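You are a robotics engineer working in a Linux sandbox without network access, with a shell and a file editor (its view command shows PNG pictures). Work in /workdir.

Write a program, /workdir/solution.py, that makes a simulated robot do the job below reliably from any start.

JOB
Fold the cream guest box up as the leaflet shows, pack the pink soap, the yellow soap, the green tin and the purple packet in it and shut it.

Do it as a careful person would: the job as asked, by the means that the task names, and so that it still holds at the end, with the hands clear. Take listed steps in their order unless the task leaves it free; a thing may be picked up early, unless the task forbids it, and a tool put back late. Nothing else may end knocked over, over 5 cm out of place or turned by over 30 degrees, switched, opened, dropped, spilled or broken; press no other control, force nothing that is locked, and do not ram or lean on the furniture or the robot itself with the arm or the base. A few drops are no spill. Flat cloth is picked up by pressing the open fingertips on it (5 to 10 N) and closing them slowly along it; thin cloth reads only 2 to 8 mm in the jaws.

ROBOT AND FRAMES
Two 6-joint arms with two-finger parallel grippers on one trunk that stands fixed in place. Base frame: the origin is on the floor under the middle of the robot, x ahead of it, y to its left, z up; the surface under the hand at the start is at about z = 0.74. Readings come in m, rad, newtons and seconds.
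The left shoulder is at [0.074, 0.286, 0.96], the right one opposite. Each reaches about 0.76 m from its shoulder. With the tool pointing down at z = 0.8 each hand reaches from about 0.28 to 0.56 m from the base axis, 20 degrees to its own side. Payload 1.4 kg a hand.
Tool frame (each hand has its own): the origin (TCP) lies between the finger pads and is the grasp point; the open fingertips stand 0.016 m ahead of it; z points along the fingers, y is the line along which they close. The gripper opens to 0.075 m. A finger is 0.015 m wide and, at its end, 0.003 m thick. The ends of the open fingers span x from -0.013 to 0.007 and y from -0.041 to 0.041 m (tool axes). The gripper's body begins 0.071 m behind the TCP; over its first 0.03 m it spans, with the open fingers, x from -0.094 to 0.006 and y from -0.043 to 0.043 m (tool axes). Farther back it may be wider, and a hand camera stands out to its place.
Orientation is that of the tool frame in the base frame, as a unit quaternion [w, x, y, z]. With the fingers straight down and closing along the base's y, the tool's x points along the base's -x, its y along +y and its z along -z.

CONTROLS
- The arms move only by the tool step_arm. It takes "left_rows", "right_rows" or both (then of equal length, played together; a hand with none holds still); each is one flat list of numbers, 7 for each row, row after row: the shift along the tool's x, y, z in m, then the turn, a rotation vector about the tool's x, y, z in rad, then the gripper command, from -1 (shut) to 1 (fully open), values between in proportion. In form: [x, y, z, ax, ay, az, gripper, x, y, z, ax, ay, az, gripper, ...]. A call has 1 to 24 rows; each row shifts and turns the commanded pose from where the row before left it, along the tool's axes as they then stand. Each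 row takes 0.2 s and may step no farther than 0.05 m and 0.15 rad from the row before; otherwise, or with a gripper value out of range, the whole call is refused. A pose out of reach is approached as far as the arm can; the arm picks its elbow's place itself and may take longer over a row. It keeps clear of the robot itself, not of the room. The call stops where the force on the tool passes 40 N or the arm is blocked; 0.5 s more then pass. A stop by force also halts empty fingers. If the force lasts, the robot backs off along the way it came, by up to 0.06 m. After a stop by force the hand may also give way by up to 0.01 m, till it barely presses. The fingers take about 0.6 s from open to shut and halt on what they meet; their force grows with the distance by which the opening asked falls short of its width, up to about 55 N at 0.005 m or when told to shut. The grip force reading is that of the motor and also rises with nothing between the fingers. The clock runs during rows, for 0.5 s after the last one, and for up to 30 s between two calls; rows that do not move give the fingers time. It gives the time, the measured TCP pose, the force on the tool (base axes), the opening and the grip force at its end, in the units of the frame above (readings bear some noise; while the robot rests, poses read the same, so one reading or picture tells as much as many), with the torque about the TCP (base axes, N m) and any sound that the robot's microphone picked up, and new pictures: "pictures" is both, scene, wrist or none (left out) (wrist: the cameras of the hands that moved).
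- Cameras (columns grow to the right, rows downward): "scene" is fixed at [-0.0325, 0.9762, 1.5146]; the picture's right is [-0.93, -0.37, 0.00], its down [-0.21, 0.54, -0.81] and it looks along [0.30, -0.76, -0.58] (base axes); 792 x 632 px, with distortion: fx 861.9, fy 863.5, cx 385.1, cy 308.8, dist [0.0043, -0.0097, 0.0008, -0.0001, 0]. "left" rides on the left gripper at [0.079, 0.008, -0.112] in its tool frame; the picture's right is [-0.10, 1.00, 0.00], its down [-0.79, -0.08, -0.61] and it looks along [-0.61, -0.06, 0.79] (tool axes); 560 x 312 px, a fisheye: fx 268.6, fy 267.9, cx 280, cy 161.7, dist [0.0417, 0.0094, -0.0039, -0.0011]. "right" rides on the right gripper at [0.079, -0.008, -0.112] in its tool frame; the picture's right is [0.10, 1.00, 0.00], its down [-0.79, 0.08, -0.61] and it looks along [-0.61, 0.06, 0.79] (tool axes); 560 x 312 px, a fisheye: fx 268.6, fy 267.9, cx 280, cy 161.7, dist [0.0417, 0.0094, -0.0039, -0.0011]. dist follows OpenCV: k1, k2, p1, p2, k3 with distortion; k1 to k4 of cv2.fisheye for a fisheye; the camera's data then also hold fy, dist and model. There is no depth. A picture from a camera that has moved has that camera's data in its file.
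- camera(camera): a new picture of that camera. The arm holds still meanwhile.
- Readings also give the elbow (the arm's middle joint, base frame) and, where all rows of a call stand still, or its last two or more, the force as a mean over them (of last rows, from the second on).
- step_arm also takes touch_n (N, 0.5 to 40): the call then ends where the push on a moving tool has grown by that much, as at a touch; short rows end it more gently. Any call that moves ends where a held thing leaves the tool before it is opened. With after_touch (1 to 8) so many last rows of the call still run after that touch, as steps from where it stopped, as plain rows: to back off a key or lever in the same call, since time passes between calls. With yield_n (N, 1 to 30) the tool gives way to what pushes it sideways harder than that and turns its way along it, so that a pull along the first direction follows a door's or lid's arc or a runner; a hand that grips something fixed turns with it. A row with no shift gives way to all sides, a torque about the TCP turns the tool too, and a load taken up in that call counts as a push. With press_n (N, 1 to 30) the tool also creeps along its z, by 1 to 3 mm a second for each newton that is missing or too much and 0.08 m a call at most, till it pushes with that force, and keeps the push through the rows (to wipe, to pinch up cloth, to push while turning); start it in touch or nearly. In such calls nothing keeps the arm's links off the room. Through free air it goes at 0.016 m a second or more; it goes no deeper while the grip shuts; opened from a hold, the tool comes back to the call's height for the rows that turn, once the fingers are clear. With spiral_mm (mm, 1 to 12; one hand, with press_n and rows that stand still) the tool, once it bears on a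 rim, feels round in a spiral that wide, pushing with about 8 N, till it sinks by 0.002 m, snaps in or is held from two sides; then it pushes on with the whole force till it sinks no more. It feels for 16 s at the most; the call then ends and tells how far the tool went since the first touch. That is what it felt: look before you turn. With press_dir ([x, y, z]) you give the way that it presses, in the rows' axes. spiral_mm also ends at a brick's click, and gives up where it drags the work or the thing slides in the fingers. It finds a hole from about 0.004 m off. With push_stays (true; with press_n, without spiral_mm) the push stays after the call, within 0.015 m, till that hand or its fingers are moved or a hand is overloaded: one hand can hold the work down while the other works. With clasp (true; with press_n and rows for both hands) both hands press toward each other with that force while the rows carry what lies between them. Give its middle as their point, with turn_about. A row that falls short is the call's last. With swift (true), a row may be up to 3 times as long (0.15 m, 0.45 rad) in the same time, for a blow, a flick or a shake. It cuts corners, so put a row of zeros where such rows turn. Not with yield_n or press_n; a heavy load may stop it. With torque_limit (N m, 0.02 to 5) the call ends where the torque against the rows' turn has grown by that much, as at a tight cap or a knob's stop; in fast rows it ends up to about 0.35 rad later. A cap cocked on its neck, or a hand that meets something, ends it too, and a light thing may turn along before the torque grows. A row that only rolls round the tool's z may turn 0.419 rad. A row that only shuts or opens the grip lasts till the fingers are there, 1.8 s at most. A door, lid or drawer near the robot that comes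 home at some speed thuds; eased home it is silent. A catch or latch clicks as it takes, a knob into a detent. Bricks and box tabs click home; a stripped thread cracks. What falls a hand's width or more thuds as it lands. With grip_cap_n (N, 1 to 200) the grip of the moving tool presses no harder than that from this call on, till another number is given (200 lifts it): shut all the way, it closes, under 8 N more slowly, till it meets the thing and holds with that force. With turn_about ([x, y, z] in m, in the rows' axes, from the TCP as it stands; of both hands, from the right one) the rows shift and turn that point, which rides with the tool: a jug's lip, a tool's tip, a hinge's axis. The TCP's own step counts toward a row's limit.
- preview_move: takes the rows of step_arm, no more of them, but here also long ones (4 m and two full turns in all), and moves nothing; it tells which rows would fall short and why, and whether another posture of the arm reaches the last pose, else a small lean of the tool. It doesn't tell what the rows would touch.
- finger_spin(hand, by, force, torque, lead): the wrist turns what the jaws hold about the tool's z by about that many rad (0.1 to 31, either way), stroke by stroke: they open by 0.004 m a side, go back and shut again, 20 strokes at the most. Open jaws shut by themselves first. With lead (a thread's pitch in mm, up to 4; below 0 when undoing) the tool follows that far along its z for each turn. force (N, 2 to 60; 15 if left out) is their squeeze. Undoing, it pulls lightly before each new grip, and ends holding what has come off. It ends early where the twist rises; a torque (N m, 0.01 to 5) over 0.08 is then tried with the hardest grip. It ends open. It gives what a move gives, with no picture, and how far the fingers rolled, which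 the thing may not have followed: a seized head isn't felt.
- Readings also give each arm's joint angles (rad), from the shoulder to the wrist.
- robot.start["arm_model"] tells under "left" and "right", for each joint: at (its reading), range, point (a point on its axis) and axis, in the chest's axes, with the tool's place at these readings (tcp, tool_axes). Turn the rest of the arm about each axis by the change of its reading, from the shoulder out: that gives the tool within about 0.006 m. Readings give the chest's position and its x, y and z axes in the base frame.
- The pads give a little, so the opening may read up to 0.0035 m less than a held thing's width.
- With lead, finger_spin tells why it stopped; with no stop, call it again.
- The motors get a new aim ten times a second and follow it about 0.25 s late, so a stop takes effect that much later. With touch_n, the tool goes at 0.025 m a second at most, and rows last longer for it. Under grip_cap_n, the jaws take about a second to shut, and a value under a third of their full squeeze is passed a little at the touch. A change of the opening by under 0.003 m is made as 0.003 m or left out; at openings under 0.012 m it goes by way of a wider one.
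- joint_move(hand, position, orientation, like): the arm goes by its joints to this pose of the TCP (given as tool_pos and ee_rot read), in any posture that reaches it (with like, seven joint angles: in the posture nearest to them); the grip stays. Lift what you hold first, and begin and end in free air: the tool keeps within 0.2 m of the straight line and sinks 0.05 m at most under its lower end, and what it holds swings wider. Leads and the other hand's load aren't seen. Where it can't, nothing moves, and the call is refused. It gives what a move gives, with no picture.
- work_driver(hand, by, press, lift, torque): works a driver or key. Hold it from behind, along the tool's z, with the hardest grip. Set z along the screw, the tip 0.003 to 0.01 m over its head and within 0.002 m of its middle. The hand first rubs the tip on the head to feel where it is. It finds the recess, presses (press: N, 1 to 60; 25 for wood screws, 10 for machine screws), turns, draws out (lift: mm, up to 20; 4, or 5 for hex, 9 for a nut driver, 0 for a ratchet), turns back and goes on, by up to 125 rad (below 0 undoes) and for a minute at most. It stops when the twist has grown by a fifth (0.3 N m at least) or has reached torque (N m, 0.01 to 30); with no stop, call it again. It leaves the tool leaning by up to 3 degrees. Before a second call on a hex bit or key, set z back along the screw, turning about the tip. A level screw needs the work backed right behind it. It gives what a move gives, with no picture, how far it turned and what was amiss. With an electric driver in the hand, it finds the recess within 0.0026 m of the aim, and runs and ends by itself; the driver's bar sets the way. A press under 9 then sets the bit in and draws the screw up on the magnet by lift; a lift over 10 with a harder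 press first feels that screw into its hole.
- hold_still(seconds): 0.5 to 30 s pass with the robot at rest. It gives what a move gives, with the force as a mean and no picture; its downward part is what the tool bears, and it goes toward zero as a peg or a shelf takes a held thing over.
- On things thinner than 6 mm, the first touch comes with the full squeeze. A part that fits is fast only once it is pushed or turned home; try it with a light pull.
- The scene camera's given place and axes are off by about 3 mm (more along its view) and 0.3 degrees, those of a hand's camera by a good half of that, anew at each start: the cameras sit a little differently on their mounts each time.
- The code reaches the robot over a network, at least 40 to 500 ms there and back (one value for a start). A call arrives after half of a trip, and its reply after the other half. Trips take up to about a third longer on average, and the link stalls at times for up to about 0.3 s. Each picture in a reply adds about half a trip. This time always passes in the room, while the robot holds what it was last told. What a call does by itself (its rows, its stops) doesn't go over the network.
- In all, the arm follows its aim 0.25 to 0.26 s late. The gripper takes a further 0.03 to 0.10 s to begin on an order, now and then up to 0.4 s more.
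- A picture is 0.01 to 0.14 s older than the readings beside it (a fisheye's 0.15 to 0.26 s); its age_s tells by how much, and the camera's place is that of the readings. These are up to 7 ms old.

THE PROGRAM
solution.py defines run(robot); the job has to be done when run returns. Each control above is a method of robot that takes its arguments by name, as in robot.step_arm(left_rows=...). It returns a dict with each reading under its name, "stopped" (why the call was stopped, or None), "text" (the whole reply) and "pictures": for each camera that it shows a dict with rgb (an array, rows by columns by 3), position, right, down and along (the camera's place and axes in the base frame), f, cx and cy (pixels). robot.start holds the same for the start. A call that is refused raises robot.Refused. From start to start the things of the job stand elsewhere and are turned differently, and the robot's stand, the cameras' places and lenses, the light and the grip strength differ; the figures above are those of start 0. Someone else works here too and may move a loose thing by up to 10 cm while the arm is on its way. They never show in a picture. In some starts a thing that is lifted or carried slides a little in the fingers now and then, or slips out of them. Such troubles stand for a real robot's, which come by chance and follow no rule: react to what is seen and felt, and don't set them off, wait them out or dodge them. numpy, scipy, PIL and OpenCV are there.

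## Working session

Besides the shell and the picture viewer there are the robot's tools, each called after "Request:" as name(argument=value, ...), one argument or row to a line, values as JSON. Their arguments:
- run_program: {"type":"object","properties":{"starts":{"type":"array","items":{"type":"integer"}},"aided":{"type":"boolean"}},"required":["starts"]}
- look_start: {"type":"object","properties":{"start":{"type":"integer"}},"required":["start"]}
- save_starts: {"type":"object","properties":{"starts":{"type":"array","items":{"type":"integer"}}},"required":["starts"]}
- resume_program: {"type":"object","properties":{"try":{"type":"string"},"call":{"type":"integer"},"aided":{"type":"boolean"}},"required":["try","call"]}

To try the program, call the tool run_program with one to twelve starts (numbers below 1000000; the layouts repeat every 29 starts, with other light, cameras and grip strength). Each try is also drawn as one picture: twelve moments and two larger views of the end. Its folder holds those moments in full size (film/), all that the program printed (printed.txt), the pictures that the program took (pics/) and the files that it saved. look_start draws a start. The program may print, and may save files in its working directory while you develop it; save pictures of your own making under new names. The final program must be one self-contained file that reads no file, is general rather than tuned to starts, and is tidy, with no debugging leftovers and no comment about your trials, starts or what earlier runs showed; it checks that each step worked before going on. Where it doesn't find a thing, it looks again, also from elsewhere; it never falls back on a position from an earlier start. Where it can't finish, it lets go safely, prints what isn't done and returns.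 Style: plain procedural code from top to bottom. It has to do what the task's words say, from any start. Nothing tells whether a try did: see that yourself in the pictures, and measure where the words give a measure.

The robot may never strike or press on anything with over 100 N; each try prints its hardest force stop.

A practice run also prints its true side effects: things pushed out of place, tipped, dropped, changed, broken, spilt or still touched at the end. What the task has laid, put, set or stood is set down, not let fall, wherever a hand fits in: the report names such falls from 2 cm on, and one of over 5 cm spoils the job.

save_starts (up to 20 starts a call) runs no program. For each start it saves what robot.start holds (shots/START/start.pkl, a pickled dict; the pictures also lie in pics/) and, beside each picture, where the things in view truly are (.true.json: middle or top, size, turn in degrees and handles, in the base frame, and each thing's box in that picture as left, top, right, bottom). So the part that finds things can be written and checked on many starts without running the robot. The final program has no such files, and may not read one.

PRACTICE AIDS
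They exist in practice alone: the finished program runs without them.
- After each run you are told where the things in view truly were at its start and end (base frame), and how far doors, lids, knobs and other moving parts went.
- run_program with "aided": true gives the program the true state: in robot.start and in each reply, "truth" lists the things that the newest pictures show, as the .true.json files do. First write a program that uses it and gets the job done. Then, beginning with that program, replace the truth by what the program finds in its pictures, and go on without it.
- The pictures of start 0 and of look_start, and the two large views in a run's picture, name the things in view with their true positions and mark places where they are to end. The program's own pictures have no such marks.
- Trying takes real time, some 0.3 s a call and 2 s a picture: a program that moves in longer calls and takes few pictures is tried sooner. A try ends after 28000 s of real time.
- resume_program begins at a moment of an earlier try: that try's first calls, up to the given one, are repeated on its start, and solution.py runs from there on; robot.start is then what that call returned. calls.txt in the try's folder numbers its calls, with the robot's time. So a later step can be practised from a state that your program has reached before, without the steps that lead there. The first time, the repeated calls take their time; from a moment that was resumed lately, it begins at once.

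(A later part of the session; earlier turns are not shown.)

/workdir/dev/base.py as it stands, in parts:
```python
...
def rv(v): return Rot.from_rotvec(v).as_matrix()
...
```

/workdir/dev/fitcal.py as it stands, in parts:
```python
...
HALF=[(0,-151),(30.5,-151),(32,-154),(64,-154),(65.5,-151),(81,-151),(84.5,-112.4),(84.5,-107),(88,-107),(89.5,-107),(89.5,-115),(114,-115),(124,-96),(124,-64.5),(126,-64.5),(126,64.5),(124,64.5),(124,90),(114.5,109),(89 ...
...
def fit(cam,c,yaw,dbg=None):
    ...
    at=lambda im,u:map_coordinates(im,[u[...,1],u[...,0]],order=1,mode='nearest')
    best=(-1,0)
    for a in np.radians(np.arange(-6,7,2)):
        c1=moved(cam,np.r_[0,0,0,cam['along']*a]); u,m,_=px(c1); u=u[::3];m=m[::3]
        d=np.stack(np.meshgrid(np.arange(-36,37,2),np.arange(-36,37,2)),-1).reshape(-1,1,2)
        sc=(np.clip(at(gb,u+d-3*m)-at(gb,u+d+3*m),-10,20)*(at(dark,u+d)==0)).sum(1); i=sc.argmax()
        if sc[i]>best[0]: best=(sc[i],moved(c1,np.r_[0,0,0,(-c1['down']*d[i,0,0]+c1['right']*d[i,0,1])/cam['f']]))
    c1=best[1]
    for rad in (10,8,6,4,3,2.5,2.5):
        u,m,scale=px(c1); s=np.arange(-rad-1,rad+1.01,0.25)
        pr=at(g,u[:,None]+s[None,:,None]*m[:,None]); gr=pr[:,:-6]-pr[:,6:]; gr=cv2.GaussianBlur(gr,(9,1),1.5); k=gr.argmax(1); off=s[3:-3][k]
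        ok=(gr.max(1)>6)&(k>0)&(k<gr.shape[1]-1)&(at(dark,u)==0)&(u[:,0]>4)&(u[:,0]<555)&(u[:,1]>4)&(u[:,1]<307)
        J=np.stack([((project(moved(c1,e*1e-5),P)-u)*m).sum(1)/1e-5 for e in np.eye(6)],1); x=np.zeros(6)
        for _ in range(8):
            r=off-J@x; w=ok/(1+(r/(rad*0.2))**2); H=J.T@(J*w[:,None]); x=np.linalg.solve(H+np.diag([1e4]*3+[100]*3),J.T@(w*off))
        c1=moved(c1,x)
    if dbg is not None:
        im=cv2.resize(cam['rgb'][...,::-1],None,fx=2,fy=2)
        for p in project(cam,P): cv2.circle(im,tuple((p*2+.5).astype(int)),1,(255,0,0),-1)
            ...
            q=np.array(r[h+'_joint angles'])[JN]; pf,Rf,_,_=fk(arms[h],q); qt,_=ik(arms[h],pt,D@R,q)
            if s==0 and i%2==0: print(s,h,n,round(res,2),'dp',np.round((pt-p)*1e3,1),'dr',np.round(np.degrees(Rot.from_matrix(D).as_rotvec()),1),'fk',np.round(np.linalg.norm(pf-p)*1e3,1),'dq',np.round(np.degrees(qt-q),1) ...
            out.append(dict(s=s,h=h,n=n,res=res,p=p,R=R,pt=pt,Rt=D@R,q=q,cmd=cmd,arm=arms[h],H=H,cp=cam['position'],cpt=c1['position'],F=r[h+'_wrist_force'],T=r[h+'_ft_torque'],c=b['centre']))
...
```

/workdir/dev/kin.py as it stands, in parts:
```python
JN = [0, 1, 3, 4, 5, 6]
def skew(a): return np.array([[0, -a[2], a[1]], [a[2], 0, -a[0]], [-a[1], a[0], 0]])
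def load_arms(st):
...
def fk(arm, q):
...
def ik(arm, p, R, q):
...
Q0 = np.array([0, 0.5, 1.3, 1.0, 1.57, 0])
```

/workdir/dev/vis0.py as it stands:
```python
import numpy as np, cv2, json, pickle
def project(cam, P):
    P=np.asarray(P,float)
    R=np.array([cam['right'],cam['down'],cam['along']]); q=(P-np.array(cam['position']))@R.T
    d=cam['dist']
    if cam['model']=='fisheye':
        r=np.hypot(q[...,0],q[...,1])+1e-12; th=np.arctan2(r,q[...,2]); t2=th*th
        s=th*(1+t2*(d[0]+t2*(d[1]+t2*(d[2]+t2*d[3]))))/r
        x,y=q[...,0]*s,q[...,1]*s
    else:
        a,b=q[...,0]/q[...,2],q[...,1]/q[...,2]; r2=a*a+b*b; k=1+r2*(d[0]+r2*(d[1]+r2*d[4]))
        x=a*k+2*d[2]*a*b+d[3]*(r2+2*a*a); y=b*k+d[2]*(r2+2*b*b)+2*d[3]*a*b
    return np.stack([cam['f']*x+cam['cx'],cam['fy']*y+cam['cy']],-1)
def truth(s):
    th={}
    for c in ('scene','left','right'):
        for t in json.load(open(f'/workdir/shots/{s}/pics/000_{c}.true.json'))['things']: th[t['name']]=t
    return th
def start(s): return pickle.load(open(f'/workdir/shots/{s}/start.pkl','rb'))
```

View /workdir/v/a.jpg

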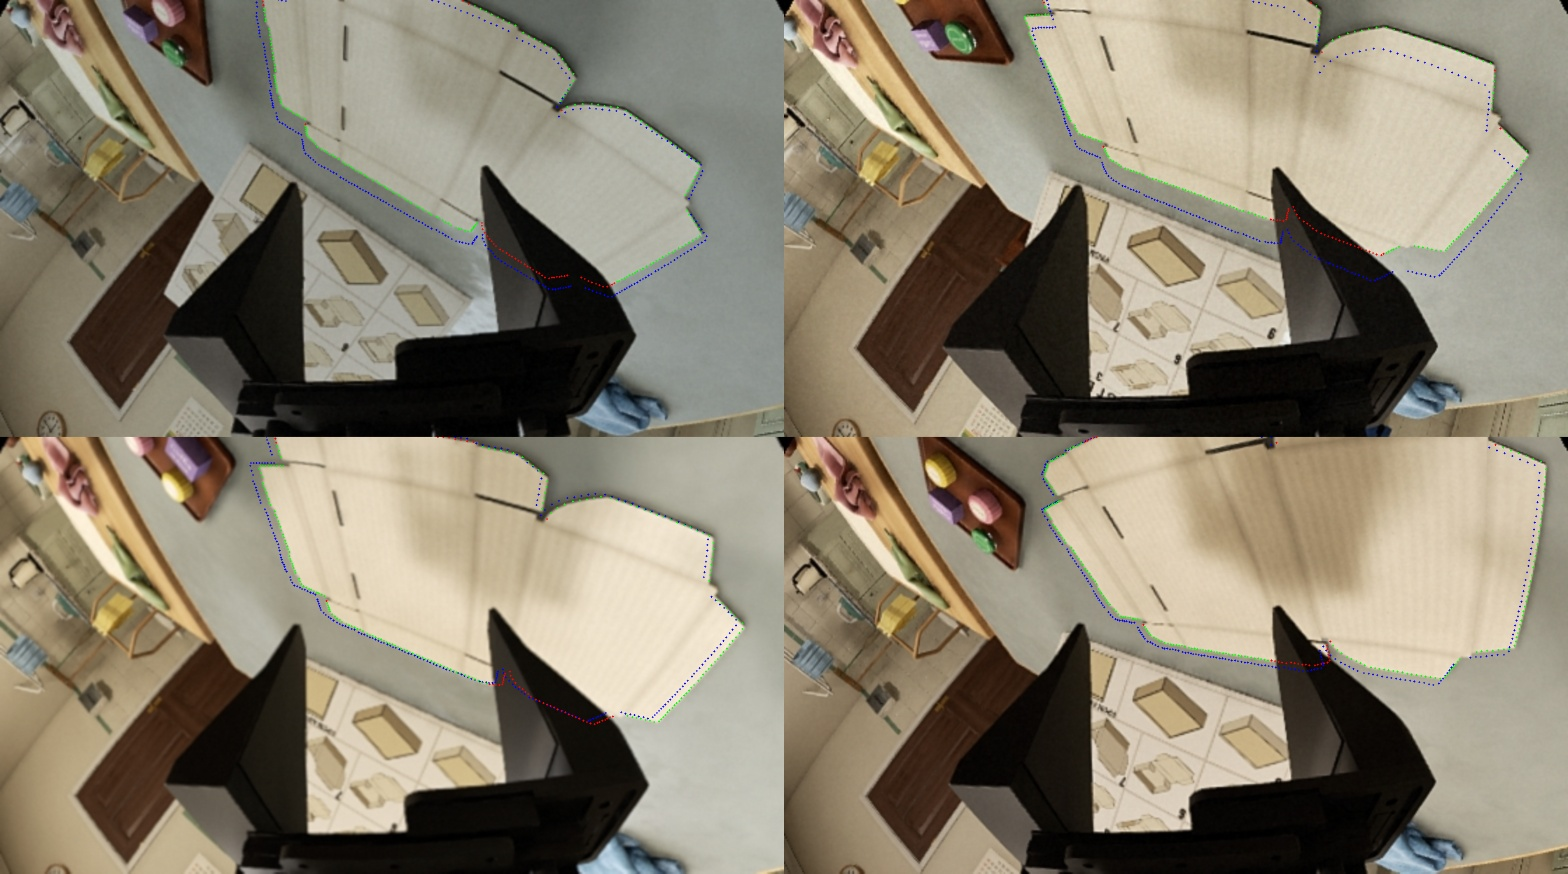

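```bash
cd /workdir; python3 - <<'E'
s=open('dev/fitcal.py').read()
s=s.replace("off=s[3:-3][k]","kk=np.clip(k,1,gr.shape[1]-2); ii=np.arange(len(k)); a_,b_,c_=gr[ii,kk-1],gr[ii,kk],gr[ii,kk+1]; off=s[3:-3][k]+0.25*np.clip(0.5*(a_-c_)/(a_-2*b_+c_-1e-9),-.5,.5)")
s=s.replace("(10,8,6,4,3,2.5,2.5)","(10,8,6,4,3,3,3,2.5,2.5,2.5)").replace("if s==0 and i%2==0: print","if 0: print")
open('dev/fitcal.py','w').write(s)
E
python3 dev/fitcal.py 2>&1 | grep '^(' | tr '\n' ';'; cat > dev/ana.py <<'E'
exec(open('/workdir/dev/base.py').read()); exec(open('/workdir/dev/kin.py').read())
D=pickle.load(open('v/cal.pkl','rb'))
def feats(d):
    p,R,pts,axs=fk(d['arm'],d['q'])
    J=np.vstack([np.cross(axs,p-pts).T,axs.T])
    T=np.zeros((6,6));T[:3,:3]=R;T[3:,3:]=R
    B=np.eye(6);B[:3,3:]=-skew(p-np.array(d['c']))
    cm=[(pts[1]+pts[2])/2,(pts[2]+pts[3])/2,pts[3],pts[4],pts[5]+R[:,2]*0.03];ms=[1.47,0.98,0.47,0.4,0.7]
    tau=np.array([sum(np.cross(cm[k]-pts[j],[0,0,-9.81*ms[k]])@axs[j] for k in range(max(j-1,0),5)) for j in range(6)])
    qc,_=ik(d['arm'],*d['cmd'],d['q']); qm,_=ik(d['arm'],d['p'],d['R'],d['q'])
    return dict(J=J,T=T,B=B,G=J*tau,Q=J*(d['q']-Q0),K=J*np.tanh((qc-qm)/0.002),tau=tau,dq=qc-qm)
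if __name__=='__main__':
  for use in ('JB','TB','JTB','JTBG','JTBQ','JTBK','JTBGK','JTBGQK'):
    out=[]
    for s in (0,6,26,7):
        for h in ('left','right'):
            dd=[d for d in D if d['s']==s and d['h']==h and d['n']>110 and d['res']<0.3]
            W=np.array([1/.001]*3+[1/.004]*3)
            A=np.array([np.hstack([feats(d)[k] for k in use]) for d in dd]); y=np.array([np.r_[d['pt']-d['p'],Rot.from_matrix(d['Rt']@d['R'].T).as_rotvec()] for d in dd])
            pr=np.concatenate([dict(J=[.03]*6,T=[.004]*3+[.06]*3,B=[.001]*3+[.001,.001,.005],G=[.003]*3+[.02]*3,Q=[.03]*6,K=[.005]*6)[k] for k in use])
            e=[]
            for i in range(len(dd)+1):
                m=np.arange(len(dd))!=i; a=(A[m]*W[:,None]).reshape(-1,len(pr)); x=np.linalg.solve(a.T@a+np.diag(1/pr**2),a.T@(y[m]*W).ravel())
                if i<len(dd): e.append(y[i]-A[i]@x)
            out+=e
            if use=='JTBGK': print(s,h,len(dd),np.round(x*1e3).astype(int))
    print(use,np.median(np.abs(out),0)*1.48*[1e3,1e3,1e3,57.3,57.3,57.3])
E
python3 dev/ana.py
```

```text
(0, -151) (30.5, -151) [-0.0, -0.0];(32, -154) (64, -154) [0.0, 0.05];(65.5, -151) (81, -151) [0.02, -0.02];(81, -151) (84.5, -112.4) [-0.02, -0.06];(89.5, -115) (114, -115) [0.06, 0.09];(114, -115) (124, -96) [-0.21, -0.15];(124, -96) (124, -64.5) [0.05, 0.06];(126, -64.5) (126, 64.5) [-0.01, 0.01];(124, 64.5) (124, 90) [0.09, -0.0];(124, 90) (114.5, 109) [-0.35, -0.35];(114.5, 109) (89.5, 109) [0.06, 0.14];(83.3, 112) (94, 116) [0.74, 0.71];(94, 116) (102, 124) [-0.21, -0.25];(102, 124) (113.3, 144) [-0.3, -0.26];(113.3, 144) (113.3, 210.5) [0.1, 0.12];(113.3, 210.5) (83.3, 222) [nan, -0.51];(76.5, 229.5) (66.5, 259) [0.05, -0.05];(66.5, 259) (0, 259) [nan, 0.19];JB [1.329  1.3383 1.1982 0.1784 0.2172 0.1731]
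TB [1.1942 1.5011 2.647  0.659  0.8155 0.4514]
JTB [1.111  1.0948 1.0825 0.1586 0.189  0.203 ]
JTBG [1.0692 1.0825 1.038  0.1743 0.1967 0.2024]
JTBQ [0.9525 1.0276 1.126  0.1537 0.2149 0.1891]
JTBK [1.0592 0.9295 1.0171 0.1708 0.1981 0.177 ]
0 left 20 [  8 -30  25 -53   6  10   0  -1  -5  -3  -1 -33  -5   1  -1   1  -3  12   0   2  -1  14  -9   0  -2  -1  -2  -1   0   0]
0 right 20 [ 25 -72  51 -98  15  -5  -1   0  -1  -4  -2 -25  -5  -3  -2   0  -4 -24   0   4  -1  10   4   0  -2  -2  -2   0   0   2]
6 left 20 [ 27 -41  26 -77  43   1  -2  -1  -1  -2   0   3  -7   1  -1   1  -3  21   0   2   1  11   3   0   0  -1  -1  -1   0   1]
6 right 20 [ 1  0  1 10 36  1  2  0 -1 -1 -4  2  1  1  0 -1 -1  2  0  0 -1  5  4  0 -1  0  0  0  0  0]
26 left 20 [-12  -7  -3  -9 -29  -2   0   0   1   1   0  13  -1   1   0   1  -1   2   0   1   2  10   1   0  -2   0   1   1  -1   0]
26 right 18 [ -3   4   2  41  34 -12   0  -1   2   0  -4 -40   3   2   1  -2   0   2   0   0  -3   8 -11   0  -1   0  -1   0  -3   0]
7 left 19 [  0 -14   5 -18   2  -1   0  -1   1  -2  -1  19  -2   0   0   2  -2  12   0   1   0  16 -10   0  -1  -2  -2  -2   0   0]
7 right 19 [-9 -3  8 -5 -5 -5  2 -1 -2 -3 -5 -8 -1 -1 -1 -1 -2  4  0  1  0  1 -4  0 -2  0 -1  0 -1 -1]
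JTBGK [1.0154 0.9438 1.0579 0.2112 0.2046 0.1887]
JTBGQK [0.9176 0.9269 1.2053 0.1586 0.2019 0.1985]
```

```bash
cd /workdir; cat > dev/ana2.py <<'E'
import sys; sys.path.insert(0,'dev')
from ana import *
from vis0 import *
from scipy.optimize import least_squares
CAL={}
def tp(d,dq,G,K):
    f=d['f']; return fk(d['arm'],d['qm']+dq+G*f['tau']+K*np.tanh(f['dq']/0.002))[:2]
D=[d for d in D if d['n']>110 and d['res']<0.3]
for d in D: d['f']=feats(d); d['qm']=ik(d['arm'],d['p'],d['R'],d['q'])[0]
keys=[(s,h) for s in (0,6,26,7) for h in ('left','right')]
def res(x,raw=False):
    out=[]
    G=np.r_[0,x[:4],0];K=x[4:10]
    for d in D:
        k=keys.index((d['s'],d['h'])); y=x[10+12*k:22+12*k]; b=x[106+3*(k//2):109+3*(k//2)]
        p,R=tp(d,y[:6],G,K); p=p+R@y[6:9]; R=R@rv(y[9:]); Rb=rv([0,0,b[2]])
        e=np.r_[Rb@(d['pt']-d['c'])+d['c']+[b[0],b[1],0]-p,Rot.from_matrix(Rb@d['Rt']@R.T).as_rotvec()]
        out.append(e if raw else e/([.001]*3+[.003]*3))
    if raw: return np.array(out)
    return np.r_[np.concatenate(out),x/np.r_[[.02]*10,([.05]*6+[.0015]*3+[.003]*3)*8,[.0003,.0003,.005]*4]]
x=least_squares(res,np.zeros(118),loss='soft_l1',max_nfev=12,x_scale=.01).x
print(x[:10]*1e3, np.median(abs(res(x,True)),0)*1.48*[1e3,1e3,1e3,57.3,57.3,57.3])
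for k,key in enumerate(keys):
    print(key,np.round(x[10+12*k:22+12*k]*1e3,1).tolist()); CAL[key]=x[10+12*k:22+12*k]
    dq=np.array([d['f']['dq'] for d in D if (d['s'],d['h'])==key]); print('   lag lo/hi',np.round(np.percentile(dq,12,0)*1e3,1),np.round(np.percentile(dq,88,0)*1e3,1))
print('tau',np.mean([d['f']['tau'] for d in D],0),np.std([d['f']['tau'] for d in D],0))
E
python3 dev/ana2.py; python3 - <<'E'
import sys; sys.path.insert(0,'dev')
from vis0 import *
cam=json.load(open('start0/pics/000_left.json')); cam.update(position=[0.079,0.008,-0.112],right=[-0.0974,0.9952,0],down=[-0.7874,-0.077,-0.6117],along=[-0.6088,-0.06,0.791])
out=[]
for f in ('runs/003_start0/pics/039_left.png','runs/003_start0/pics/042_left.png'):
    Y,Z=np.meshgrid(np.arange(-70,70,.2),np.arange(-100,30,.2))
    uv=project(cam,np.stack([0*Y+6,Y,Z],-1)/1e3).astype(np.float32)
    im=cv2.remap(((cv2.imread(f)/255)**.5*255).astype(np.uint8),uv[...,0],uv[...,1],cv2.INTER_CUBIC)
    for y in range(-70,70,10):
        cv2.putText(im,str(y),((y+70)*5-10,640),0,.4,(255,0,0))
        for z in range(-100,30,10): cv2.circle(im,((y+70)*5,(z+100)*5),1,(0,0,255),-1); cv2.putText(im,str(z),(0,(z+100)*5+4),0,.4,(255,0,0))
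    out.append(im)
im=cv2.imread('runs/003_start0/pics/033_right.png')[::-1,::-1][50:260,250:440]
out.append(cv2.resize(((im/255)**.5*255).astype(np.uint8),(588,650),interpolation=cv2.INTER_CUBIC))
cv2.imwrite('v/a.jpg',cv2.resize(np.hstack(out),None,fx=.8,fy=.8,interpolation=cv2.INTER_AREA))
E
```

```text
[ 0.7423 -0.5851  9.9631 -7.3427 -2.0021 -0.5609 -0.7229 -0.7097 -0.7076  0.121 ] [0.8387 0.82   0.9784 0.1341 0.1603 0.1714]
(0, 'left') [-16.5, -8.1, -6.1, -38.3, 9.6, 33.2, -0.3, -0.1, -1.4, -1.6, -0.3, -8.5]
   lag lo/hi [-2.3 -9.4 -8.7 -4.5 -4.1 -7. ] [3.4 8.1 6.5 7.3 4.9 6.6]
(0, 'right') [9.5, -5.6, 10.1, -91.7, 18.0, -29.1, 0.1, 1.6, -0.8, -3.7, -2.1, -5.6]
   lag lo/hi [ -3.3 -10.1  -4.7 -10.7  -8.7  -4.4] [ 3.4  4.  13.7  2.8  5.7  6.8]
(6, 'left') [36.5, -12.9, 8.4, -70.2, 46.5, -4.3, -1.7, -1.4, 1.3, -1.6, 0.4, 0.2]
   lag lo/hi [ -1.   -5.1 -11.2  -6.4  -7.9  -6.3] [ 5.7 11.8  2.3  8.4  5.6  6.6]
(6, 'right') [-19.7, 0.4, -11.7, 15.1, 40.2, 7.8, 1.9, 0.6, 0.2, -2.4, -4.3, 0.4]
   lag lo/hi [ -3.1 -13.1  -9.9 -15.3  -7.5  -1. ] [ 2.8 11.9 15.   5.   5.5  8.3]
(26, 'left') [-3.3, -7.0, 7.1, -9.9, -27.6, -14.5, -0.1, -1.1, 0.4, 1.6, -0.0, 0.8]
   lag lo/hi [ -2.6  -4.8 -22.1  -1.9  -4.7  -7. ] [ 3.8 16.8  1.  17.7  4.1  6.3]
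(26, 'right') [-6.9, 0.1, -16.1, 40.4, 39.7, -36.1, -0.1, 1.0, 1.7, -1.2, -3.7, -12.4]
   lag lo/hi [ -3.9 -14.3  -2.7 -13.8 -10.3  -5.9] [ 2.9  4.2 13.2  2.2  2.4  7.8]
(7, 'left') [0.0, -8.5, 5.1, -17.7, 5.8, -18.2, -0.1, -2.6, 1.1, -0.9, -0.5, 1.2]
   lag lo/hi [ -0.2  -3.2 -16.2   1.6  -5.   -5.4] [ 6.3 12.5 -1.  13.5  7.9  9. ]
(7, 'right') [-11.7, -3.3, 8.6, -9.0, -1.1, -9.3, 1.4, -0.7, -1.4, -3.6, -4.3, -0.1]
   lag lo/hi [ -4.6 -13.4   1.4 -17.2  -9.4  -6. ] [ 2.9  4.  16.2 -2.3  6.2  9.1]
tau [ 0.     10.0638  5.0684  0.4009  0.0236  0.    ] [0.     2.0747 0.3012 0.2121 0.1519 0.    ]
```

View /workdir/v/a.jpg

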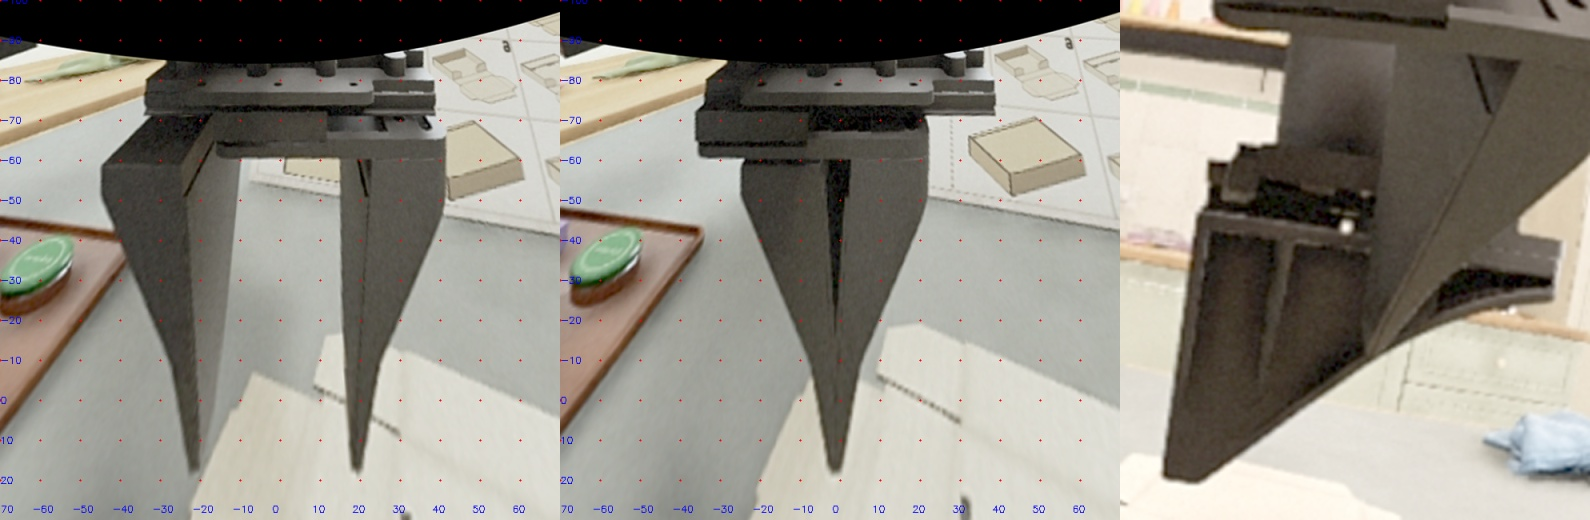

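```bash
cd /workdir
cat > dev/lib.py <<'E'
import numpy as np, cv2, time, pickle
from scipy.spatial.transform import Rotation as Rot
np.set_printoptions(precision=1, suppress=True, linewidth=200)
S = {}
HANDS = ('left', 'right')
def quat(q): return Rot.from_quat([q[1], q[2], q[3], q[0]]).as_matrix()
def rv(v): return Rot.from_rotvec(v).as_matrix()
def rz(d): return rv([0, 0, np.radians(d)])
def ry(d): return rv([0, np.radians(d), 0])
def rx(d): return rv([np.radians(d), 0, 0])
DOWN = np.diag([-1., 1, -1])
TIP = np.array([0.002, 0, 0.016])
def log(*a):
    with open('log.txt', 'a') as f: print(*a, file=f)
E
cat dev/kin.py >> dev/lib.py; cat >> dev/lib.py <<'E'
CAL = {0.377: dict(left=[-16.5, -8.1, -6.1, -38.3, 9.6, 33.2], right=[9.5, -5.6, 10.1, -91.7, 18.0, -29.1]),
       0.41: dict(left=[36.5, -12.9, 8.4, -70.2, 46.5, -4.3], right=[-19.7, 0.4, -11.7, 15.1, 40.2, 7.8]),
       0.461: dict(left=[-3.3, -7.0, 7.1, -9.9, -27.6, -14.5], right=[-6.9, 0.1, -16.1, 40.4, 39.7, -36.1])}
def read_q(h):
    r = S['r']; return ik(S['arm'][h], np.array(r[h + '_tool_pos']), quat(r[h + '_ee_rot']), np.array(r[h + '_joint angles'])[JN])[0]
def init(robot, key=0.377):
    S['robot'] = robot; S['r'] = robot.start; S['arm'] = load_arms(robot.start)
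    S['cmd'] = {h: (np.array(S['r'][h + '_tool_pos']), quat(S['r'][h + '_ee_rot'])) for h in HANDS}
    S['gap'] = {h: S['r'][h + '_gripper_width'] * 1e3 for h in HANDS}
    S['off'] = {h: (np.array(CAL[key][h]) + [0, 7.5, -3, 4, 0, 0]) / 1e3 for h in HANDS}
    S['q'] = {h: read_q(h) + S['off'][h] for h in HANDS}
    S['T'] = {}; note(robot.start); frame()
def note(r):
    for t in r.get('truth', []): S['T'][t['name'].replace('cream guest box ', '')] = t
def frame():
    b = S['T']['cream guest box']; S['c'] = np.array(b['centre'][:2] + [0.74]); S['B'] = rz(b['yaw'])
def tobox(h, q):
    p, R = fk(S['arm'][h], q)[:2]; return S['B'].T @ (p + R @ TIP - S['c']) * 1e3, S['B'].T @ R
def aim(h): return tobox(h, S['q'][h])
def tip(h): return tobox(h, read_q(h) + S['off'][h])
def att(yaw, lean=0, toward=0):
    """yaw: heading of the finger's wide side; the body leans by lean toward that heading"""
    return rz(toward) @ ry(lean) @ rz(yaw - toward) @ DOWN
def go(speed=40, turn=8, pics=None, **paths):
    """paths: hand=[(p, R, gap), ...] in the box frame; None keeps a value"""
    K = max(len(v) for v in paths.values()); cur = {h: (*aim(h), S['gap'][h]) for h in paths}; rows = {h: [] for h in paths}
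    for k in range(K):
        nxt = {}
        for h, v in paths.items():
            w = (tuple(v[min(k, len(v) - 1)]) + (None, None))[:3]
            nxt[h] = tuple(c if x is None else np.array(x, float) for c, x in zip(cur[h], w))
        W = {h: Rot.from_matrix(cur[h][1].T @ nxt[h][1]).as_rotvec() for h in paths}
        n = int(np.ceil(max(max(np.linalg.norm(nxt[h][0] - cur[h][0]) / speed, np.degrees(np.linalg.norm(W[h])) / turn, 1) for h in paths)))
        for h in paths:
            worst = 9
            for i in range(1, n + 1):
                s = i / n; R = S['B'] @ cur[h][1] @ rv(W[h] * s); p = S['c'] + S['B'] @ (cur[h][0] * (1 - s) + nxt[h][0] * s) / 1e3 - R @ TIP
                S['q'][h], m = ik(S['arm'][h], p, R, S['q'][h]); qc = S['q'][h] - S['off'][h]; rg = S['arm'][h]['rng']
                worst = min(worst, m if m == -9 else min((qc - rg[:, 0]).min(), (rg[:, 1] - qc).min()))
                pc, Rc = fk(S['arm'][h], qc)[:2]; p0, R0 = S['cmd'][h]
                S['gap'][h] = float(cur[h][2] * (1 - s) + nxt[h][2] * s)
                rows[h].append([*(R0.T @ (pc - p0)), *Rot.from_matrix(R0.T @ Rc).as_rotvec(), np.clip(S['gap'][h] / 37.5 - 1, -1, 1)])
                S['cmd'][h] = (pc, Rc)
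            if worst < 0.01: log('LIMIT', h, nxt[h][0], worst, np.degrees(qc))
        cur = nxt
    N = len(rows[h])
    for i in range(0, N, 24):
        kw = {h + '_rows': [float(x) for r in rows[h][i:i + 24] for x in r] for h in paths}
        if pics and i + 24 >= N: kw['pictures'] = pics
        S['r'] = S['robot'].step_arm(**kw); note(S['r'])
        extra = [l for l in S['r']['text'].split('\n') if not l.startswith(('time_s', 'left_', 'right_', 'chest')) and 'joints allow' not in l]
        if extra or S['r']['stopped']: log('   !!', S['r']['stopped'], extra)
def look(*cams):
    for c in cams: note(S['robot'].camera(camera=c))
SHORT = {'left side': 'LS', 'right side': 'RS', 'left front ear': 'lfe', 'right front ear': 'rfe', 'left back ear': 'lbe', 'right back ear': 'rbe', 'front wall': 'FW', 'wall top': 'WT', 'inner wall': 'IW', 'back wall': 'BW', 'lid': 'LID', 'left lid wing': 'lw', 'right lid wing': 'rw', 'lid flap': 'fl'}
def show(tag, *hs):
    r = S['r']; b = S['T']['cream guest box']
    log(f"{r['time_s']:.0f} {tag}", *[f"{h[0]}:{tip(h)[0]} F{S['B'].T @ r[h + '_wrist_force']}" for h in hs], 'box', (S['B'].T @ (b['centre'] - S['c']) * 1e3).round().astype(int), b['yaw'], b['tilt'],
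        ' '.join(f"{v}={S['T'][k]['now']:.0f}" for k, v in SHORT.items() if k in S['T'] and abs(S['T'][k]['now']) > 0.5))
E
cat > dev/e3.py <<'E'
def run(robot):
    init(robot)
    go(left=[([-135,10,80],att(-70,25,180),0)],right=[([45,-30,80],att(10,10,-60),0)])
    go(right=[([45,-30,8],)],left=[([-135,10,8],)]); show('above','left','right')
    for z in (3,0,-4,-8,-12,-16):
        go(right=[([45,-30,z],)]); show(f'press {z}','right')
    for z in (4,2,0,-2,-4):
        go(left=[([-135,10,z],)]); show(f'down {z}','left','right')
    for x in (-128,-124,-121):
        go(left=[([x,10,-3],)],speed=3); show(f'in {x}','left')
    look('scene','left')
    for x,z in ((-121,3),(-120,8),(-119,13),(-112,15),(-100,20),(-95,28),(-125,28),(-90,28),(-115,28),(-84,28),(-110,28),(-78,26),(-110,28),(-72,23),(-110,28),(-66,20),(-110,28)):
        go(left=[([x,10,z],)],speed=4); show(f'lift {x} {z}','left')
    for i in range(3):
        S['r']=robot.hold_still(seconds=4); note(S['r']); show('wait','right')
    look('scene','left'); show('end')
E
cat dev/lib.py dev/e3.py > solution.py
```

```text
(no output)
```

Request:
run_program(
  starts=[0],
  aided=true,
)

```text
start 0: the program ran to its end; ended at 78 s after 40 calls; force stops 0; side effects: guest box is still touched; picture: runs/005_start0/film.png
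truly, at the start (base frame, m): cream guest box middle [0.377, 0.099, 0.741], turned -10.0 degrees; pink soap middle [0.31, -0.202, 0.756], turned -114.0 degrees; cream guest box inside top [0.377, 0.101, 0.743], turned -10.0 degrees; yellow soap middle [0.277, -0.279, 0.756], turned -114.0 degrees; green tin middle [0.38, -0.232, 0.755], turned -114.0 degrees; purple packet middle [0.346, -0.309, 0.756], turned -114.0 degrees; cream guest box left front ear middle [0.257, 0.032, 0.741], turned to -0.0 degrees (shut 90.0, open 0.0); cream guest box left side middle [0.272, 0.118, 0.741], turned to 0.0 degrees (shut 90.0, open 0.0); cream guest box front wall middle [0.362, 0.014, 0.741], turned to -0.0 degrees (shut 90.0, open 0.0); cream guest box wall top middle [0.358, -0.008, 0.741], turned to -0.0 degrees (shut 90.0, open 0.0); cream guest box inner wall middle [0.354, -0.03, 0.741], turned to 0.0 degrees (shut 90.0, open 0.0); cherry wood tray middle [0.328, -0.256, 0.746], turned -114.0 degrees; cream guest box left back ear middle [0.287, 0.202, 0.741], turned to 0.0 degrees (shut 90.0, open 0.0); cream guest box back wall middle [0.392, 0.184, 0.741], turned to -0.0 degrees (shut 90.0, open 0.0); cream guest box right front ear middle [0.466, -0.005, 0.741], turned to -0.0 degrees (shut 90.0, open 0.0); cream guest box right side middle [0.481, 0.081, 0.741], turned to 0.0 degrees (shut 90.0, open 0.0)
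truly, at the end (base frame, m): cream guest box middle [0.377, 0.1, 0.741], turned -10.0 degrees; pink soap middle [0.31, -0.202, 0.756], turned -114.0 degrees; cream guest box inside top [0.377, 0.101, 0.743], turned -10.0 degrees; green tin middle [0.38, -0.232, 0.755], turned -114.0 degrees; purple packet middle [0.346, -0.309, 0.756], turned -114.0 degrees; cream guest box left side middle [0.272, 0.118, 0.741], turned to -0.0 degrees (shut 90.0, open 0.0); cream guest box front wall middle [0.362, 0.015, 0.741], turned to 0.0 degrees (shut 90.0, open 0.0); cream guest box right side middle [0.481, 0.081, 0.741], turned to 0.0 degrees (shut 90.0, open 0.0); cream guest box wall top middle [0.358, -0.008, 0.741], turned to -0.0 degrees (shut 90.0, open 0.0); cream guest box right front ear middle [0.466, -0.005, 0.741], turned to 0.0 degrees (shut 90.0, open 0.0); cream guest box left back ear middle [0.287, 0.202, 0.741], turned to 0.0 degrees (shut 90.0, open 0.0); cream guest box inner wall middle [0.354, -0.03, 0.742], turned to -0.0 degrees (shut 90.0, open 0.0); cream guest box left front ear middle [0.257, 0.032, 0.741], turned to 0.0 degrees (shut 90.0, open 0.0); cream guest box back wall middle [0.392, 0.185, 0.741], turned to 0.0 degrees (shut 90.0, open 0.0); cream guest box right back ear middle [0.496, 0.166, 0.741], turned to 0.0 degrees (shut 90.0, open 0.0); cream guest box left lid wing middle [0.311, 0.284, 0.741], turned to -0.0 degrees (shut 90.0, open 0.0)
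truly, parts that move: cream guest box left front ear turns from 90 (shut) to 0 (open) degrees: -0 at the start, -0 to -0 on the way, 0 at the end; cream guest box left side turns from 90 (shut) to 0 (open) degrees: 0 at the start, 0 to 0 on the way, -0 at the end; cream guest box front wall turns from 90 (shut) to 0 (open) degrees: -0 at the start, -0 to -0 on the way, 0 at the end; cream guest box wall top turns from 90 (shut) to 0 (open) degrees: -0 at the start, -0 to -0 on the way, -0 at the end; cream guest box inner wall turns from 90 (shut) to 0 (open) degrees: 0 at the start, 0 to 0 on the way, -0 at the end; cream guest box left back ear turns from 90 (shut) to 0 (open) degrees: 0 at the start, 0 to 0 on the way, 0 at the end; cream guest box back wall turns from 90 (shut) to 0 (open) degrees: -0 at the start, -0 to -0 on the way, 0 at the end; cream guest box right front ear turns from 90 (shut) to 0 (open) degrees: -0 at the start, -0 to -0 on the way, 0 at the end
```

```bash
cd /workdir; cat $(ls -d runs/* | tail -1)/log.txt
```

```text
LIMIT right [ 45. -30.  80.] -9 [38.3 75.3 18.  87.9 79.5 40.8]
4 above l:[-133.     6.8    9.5] F[1.2 0.3 1.8] r:[ 45.8 -28.2  12.9] F[2.1 2.2 1. ] box [0 0 1] -10.0 0 
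5 press 3 r:[ 45.4 -30.2   7.2] F[-1.7 -1.4  0.2] box [0 0 2] -10.0 0 
7 press 0 r:[ 45.5 -30.    7.2] F[1.5 1.3 2.2] box [0 0 1] -10.0 0 
8 press -4 r:[ 45.3 -29.9   6.8] F[-0.2 -0.2  2.3] box [0 0 1] -10.0 0 
9 press -8 r:[ 45.7 -30.1   6.8] F[-1.1 -1.4  4.6] box [0 0 1] -10.0 0 
10 press -12 r:[ 46.5 -30.7   5.9] F[-3.5 -5.1  4.9] box [0 0 1] -10.0 0 
11 press -16 r:[ 45.5 -29.7   6.1] F[1.8 0.1 7. ] box [0 0 1] -10.0 0 
13 down 4 l:[-132.8    8.3    6.4] F[-0.2 -0.8  1.9] r:[ 45.4 -29.8   5.9] F[1.1 0.7 6.9] box [0 0 1] -10.0 0 
14 down 2 l:[-132.7    8.1    6.4] F[ 1.5 -1.3  2.5] r:[ 45.4 -29.8   5.9] F[ 1.2 -0.8  6.1] box [0 0 1] -10.0 0 
15 down 0 l:[-132.7    8.1    6.4] F[0.3 0.1 1.5] r:[ 45.4 -29.8   5.9] F[0.9 0.2 6.8] box [0 0 1] -10.0 0 
16 down -2 l:[-132.7    8.1    6.4] F[ 0.6 -0.2  0.7] r:[ 45.4 -29.8   5.9] F[0.4 0.2 6.1] box [0 0 1] -10.0 0 
17 down -4 l:[-132.7    8.1    6.4] F[ 0.2 -0.3  1.4] r:[ 45.4 -29.8   5.9] F[ 0.4 -0.6  6.5] box [0 0 1] -10.0 0 
19 in -128 l:[-128.5   10.2    6.1] F[-1.2  0.8  1.1] box [0 0 1] -10.0 0 
20 in -124 l:[-125.1   10.1    5.5] F[-0.9  0.6  0.4] box [0 0 1] -10.0 0 
21 in -121 l:[-121.2   10.5    5.7] F[-1.5 -1.3  1.9] box [0 0 1] -10.0 0 
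24 lift -121 3 l:[-121.5   11.4   10.3] F[-0.3 -0.7 -1.8] box [0 0 1] -10.0 0 
25 lift -120 8 l:[-121.1   10.9   14.8] F[-0.1  0.2 -0.4] box [0 0 1] -10.0 0 
26 lift -119 13 l:[-120.1   11.6   20. ] F[ 0.3 -0.1 -0.3] box [0 0 1] -10.0 0 
28 lift -112 15 l:[-113.    10.1   23.1] F[-0.5  0.4  0. ] box [0 0 1] -10.0 0 
30 lift -100 20 l:[-101.    10.6   28.5] F[-0.1 -0.1 -1.5] box [0 1 1] -10.0 0 
31 lift -95 28 l:[-96.2  11.3  34.7] F[-0.1  1.2  0. ] box [0 1 1] -10.0 0 
34 lift -125 28 l:[-123.9    8.9   36.3] F[ 1.4 -0.5 -1.1] box [0 1 1] -10.0 0 
36 lift -90 28 l:[-91.1  10.   37.4] F[-1.7  0.3 -0.3] box [0 1 1] -10.0 0 
39 lift -115 28 l:[-114.4    9.5   36.1] F[ 1.3 -0.7 -1. ] box [0 1 1] -10.0 0 
41 lift -84 28 l:[-86.3  10.2  36.4] F[ 0.1 -1.5 -1.9] box [0 1 1] -10.0 0 
44 lift -110 28 l:[-109.6    8.    37.1] F[-0.  -0.3 -0.7] box [0 1 1] -10.0 0 
46 lift -78 26 l:[-78.7   9.   36.9] F[-1.7  0.5  1.4] box [0 1 1] -10.0 0 
49 lift -110 28 l:[-109.4    8.    37.3] F[ 1.1 -0.5 -0.2] box [0 1 1] -10.0 0 
52 lift -72 23 l:[-73.6   9.3  33.7] F[-0.4  0.6 -0.5] box [0 1 1] -10.0 0 
55 lift -110 28 l:[-109.4    8.6   36.6] F[ 0.4 -0.6 -0.3] box [0 1 1] -10.0 0 
58 lift -66 20 l:[-67.7  10.9  30.5] F[-1.   0.4 -1.1] box [0 1 1] -10.0 0 
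62 lift -110 28 l:[-109.3    7.8   36.9] F[0.9 0.5 0. ] box [0 1 1] -10.0 0 
67 wait r:[ 45.3 -29.4   6. ] F[ 0.6 -0.2  5.5] box [0 1 1] -10.0 0 
72 wait r:[ 45.4 -29.2   6. ] F[0.5 0.2 4.6] box [0 1 1] -10.0 0 
77 wait r:[ 45.4 -29.2   6. ] F[0.4 0.1 5. ] box [0 1 1] -10.0 0 
77 end box [0 1 1] -10.0 0 
```

```bash
cd /workdir; python3 - <<'E'
import sys; sys.path.insert(0,'dev')
from vis0 import *
ims=[]
sc=0.0036
Y,X=np.meshgrid(np.arange(0.55,-0.42,-sc),np.arange(0.85,0.05,-sc))
pt=lambda x,y:(int((0.55-y)/sc),int((0.85-x)/sc))
for s in range(30):
    cam=start(s)['pictures']['scene']
    uv=project(cam,np.stack([X,Y,0*X+0.74],-1)).astype(np.float32)
    im=cv2.remap(cv2.GaussianBlur(cam['rgb'][...,::-1],(0,0),.8),uv[...,0],uv[...,1],cv2.INTER_LINEAR)
    for y in (.3,-.3): cv2.circle(im,pt(.06,y),int(.5/sc),(255,0,0),1)
    for x in np.arange(.1,.85,.1):
        for y in np.arange(-.4,.55,.1): cv2.circle(im,pt(x,y),2 if abs(y)<.01 and abs(x-.4)<.01 else 0,(0,0,255),-1)
    cv2.putText(im,str(s),(3,20),0,.7,(0,0,255),2); ims.append(im)
cv2.imwrite('v/a.jpg',np.vstack([np.hstack(ims[r*6:r*6+6]) for r in range(5)]))
E
```

```text
(no output)
```

View /workdir/v/a.jpg

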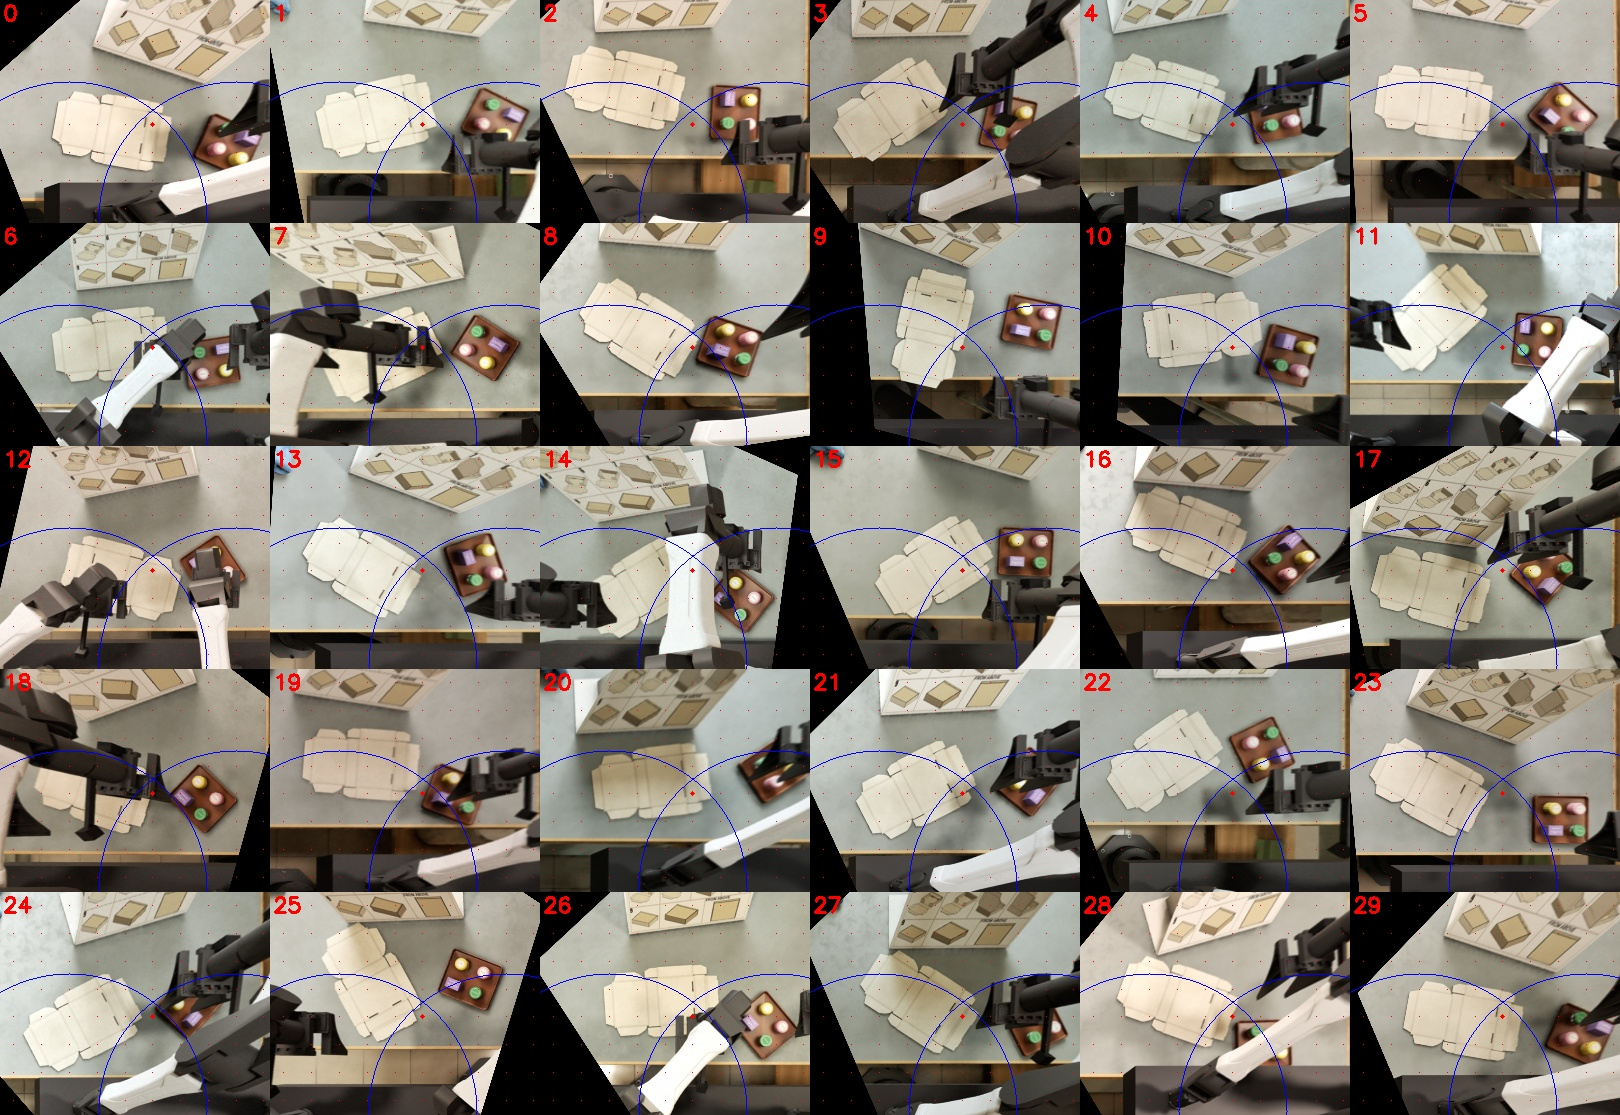

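```bash
cd /workdir
cat > dev/e3.py <<'E'
def run(robot):
    init(robot,0.41)
    go(left=[([-137,10,80],att(-70,20,180),0)],right=[([25,-30,80],att(45,35,-135),0)])
    go(right=[([25,-30,15],)],left=[([-137,10,15],)]); show('above','left','right')
    for z in (10,6,3,0,-4,-8,-12,-16,-24,0,15,30,15):
        go(right=[([25,-30,z],)],left=[([-137,10,z],)],speed=10); show(f'press {z}','left','right')
    for z in (-24,-24,-24,30,15):
        go(right=[([25,-30,z],)],left=[([-137,10,z],)],speed=10); show(f'press {z}','left','right')
    go(right=[([25,-30,-15],)],left=[([-137,10,-3],)],speed=5); show(f'press {z}','left','right')
    for x in (-128,-124,-121):
        go(left=[([x,10,-3],)],speed=3); show(f'in {x}','left')
    look('scene','left','right')
    for x,z in ((-121,3),(-120,8),(-119,13),(-112,15),(-100,20),(-95,28),(-125,28),(-90,28),(-115,28),(-84,28),(-110,28),(-78,26),(-110,28),(-72,23),(-110,28),(-66,20),(-110,28)):
        go(left=[([x,10,z],)],speed=4); show(f'lift {x} {z}','left')
    for i in range(3):
        S['r']=robot.hold_still(seconds=4); note(S['r']); show('wait','right')
    look('scene','left','right'); show('end')
E
cat dev/lib.py dev/e3.py > solution.py
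```

```text
(no output)
```

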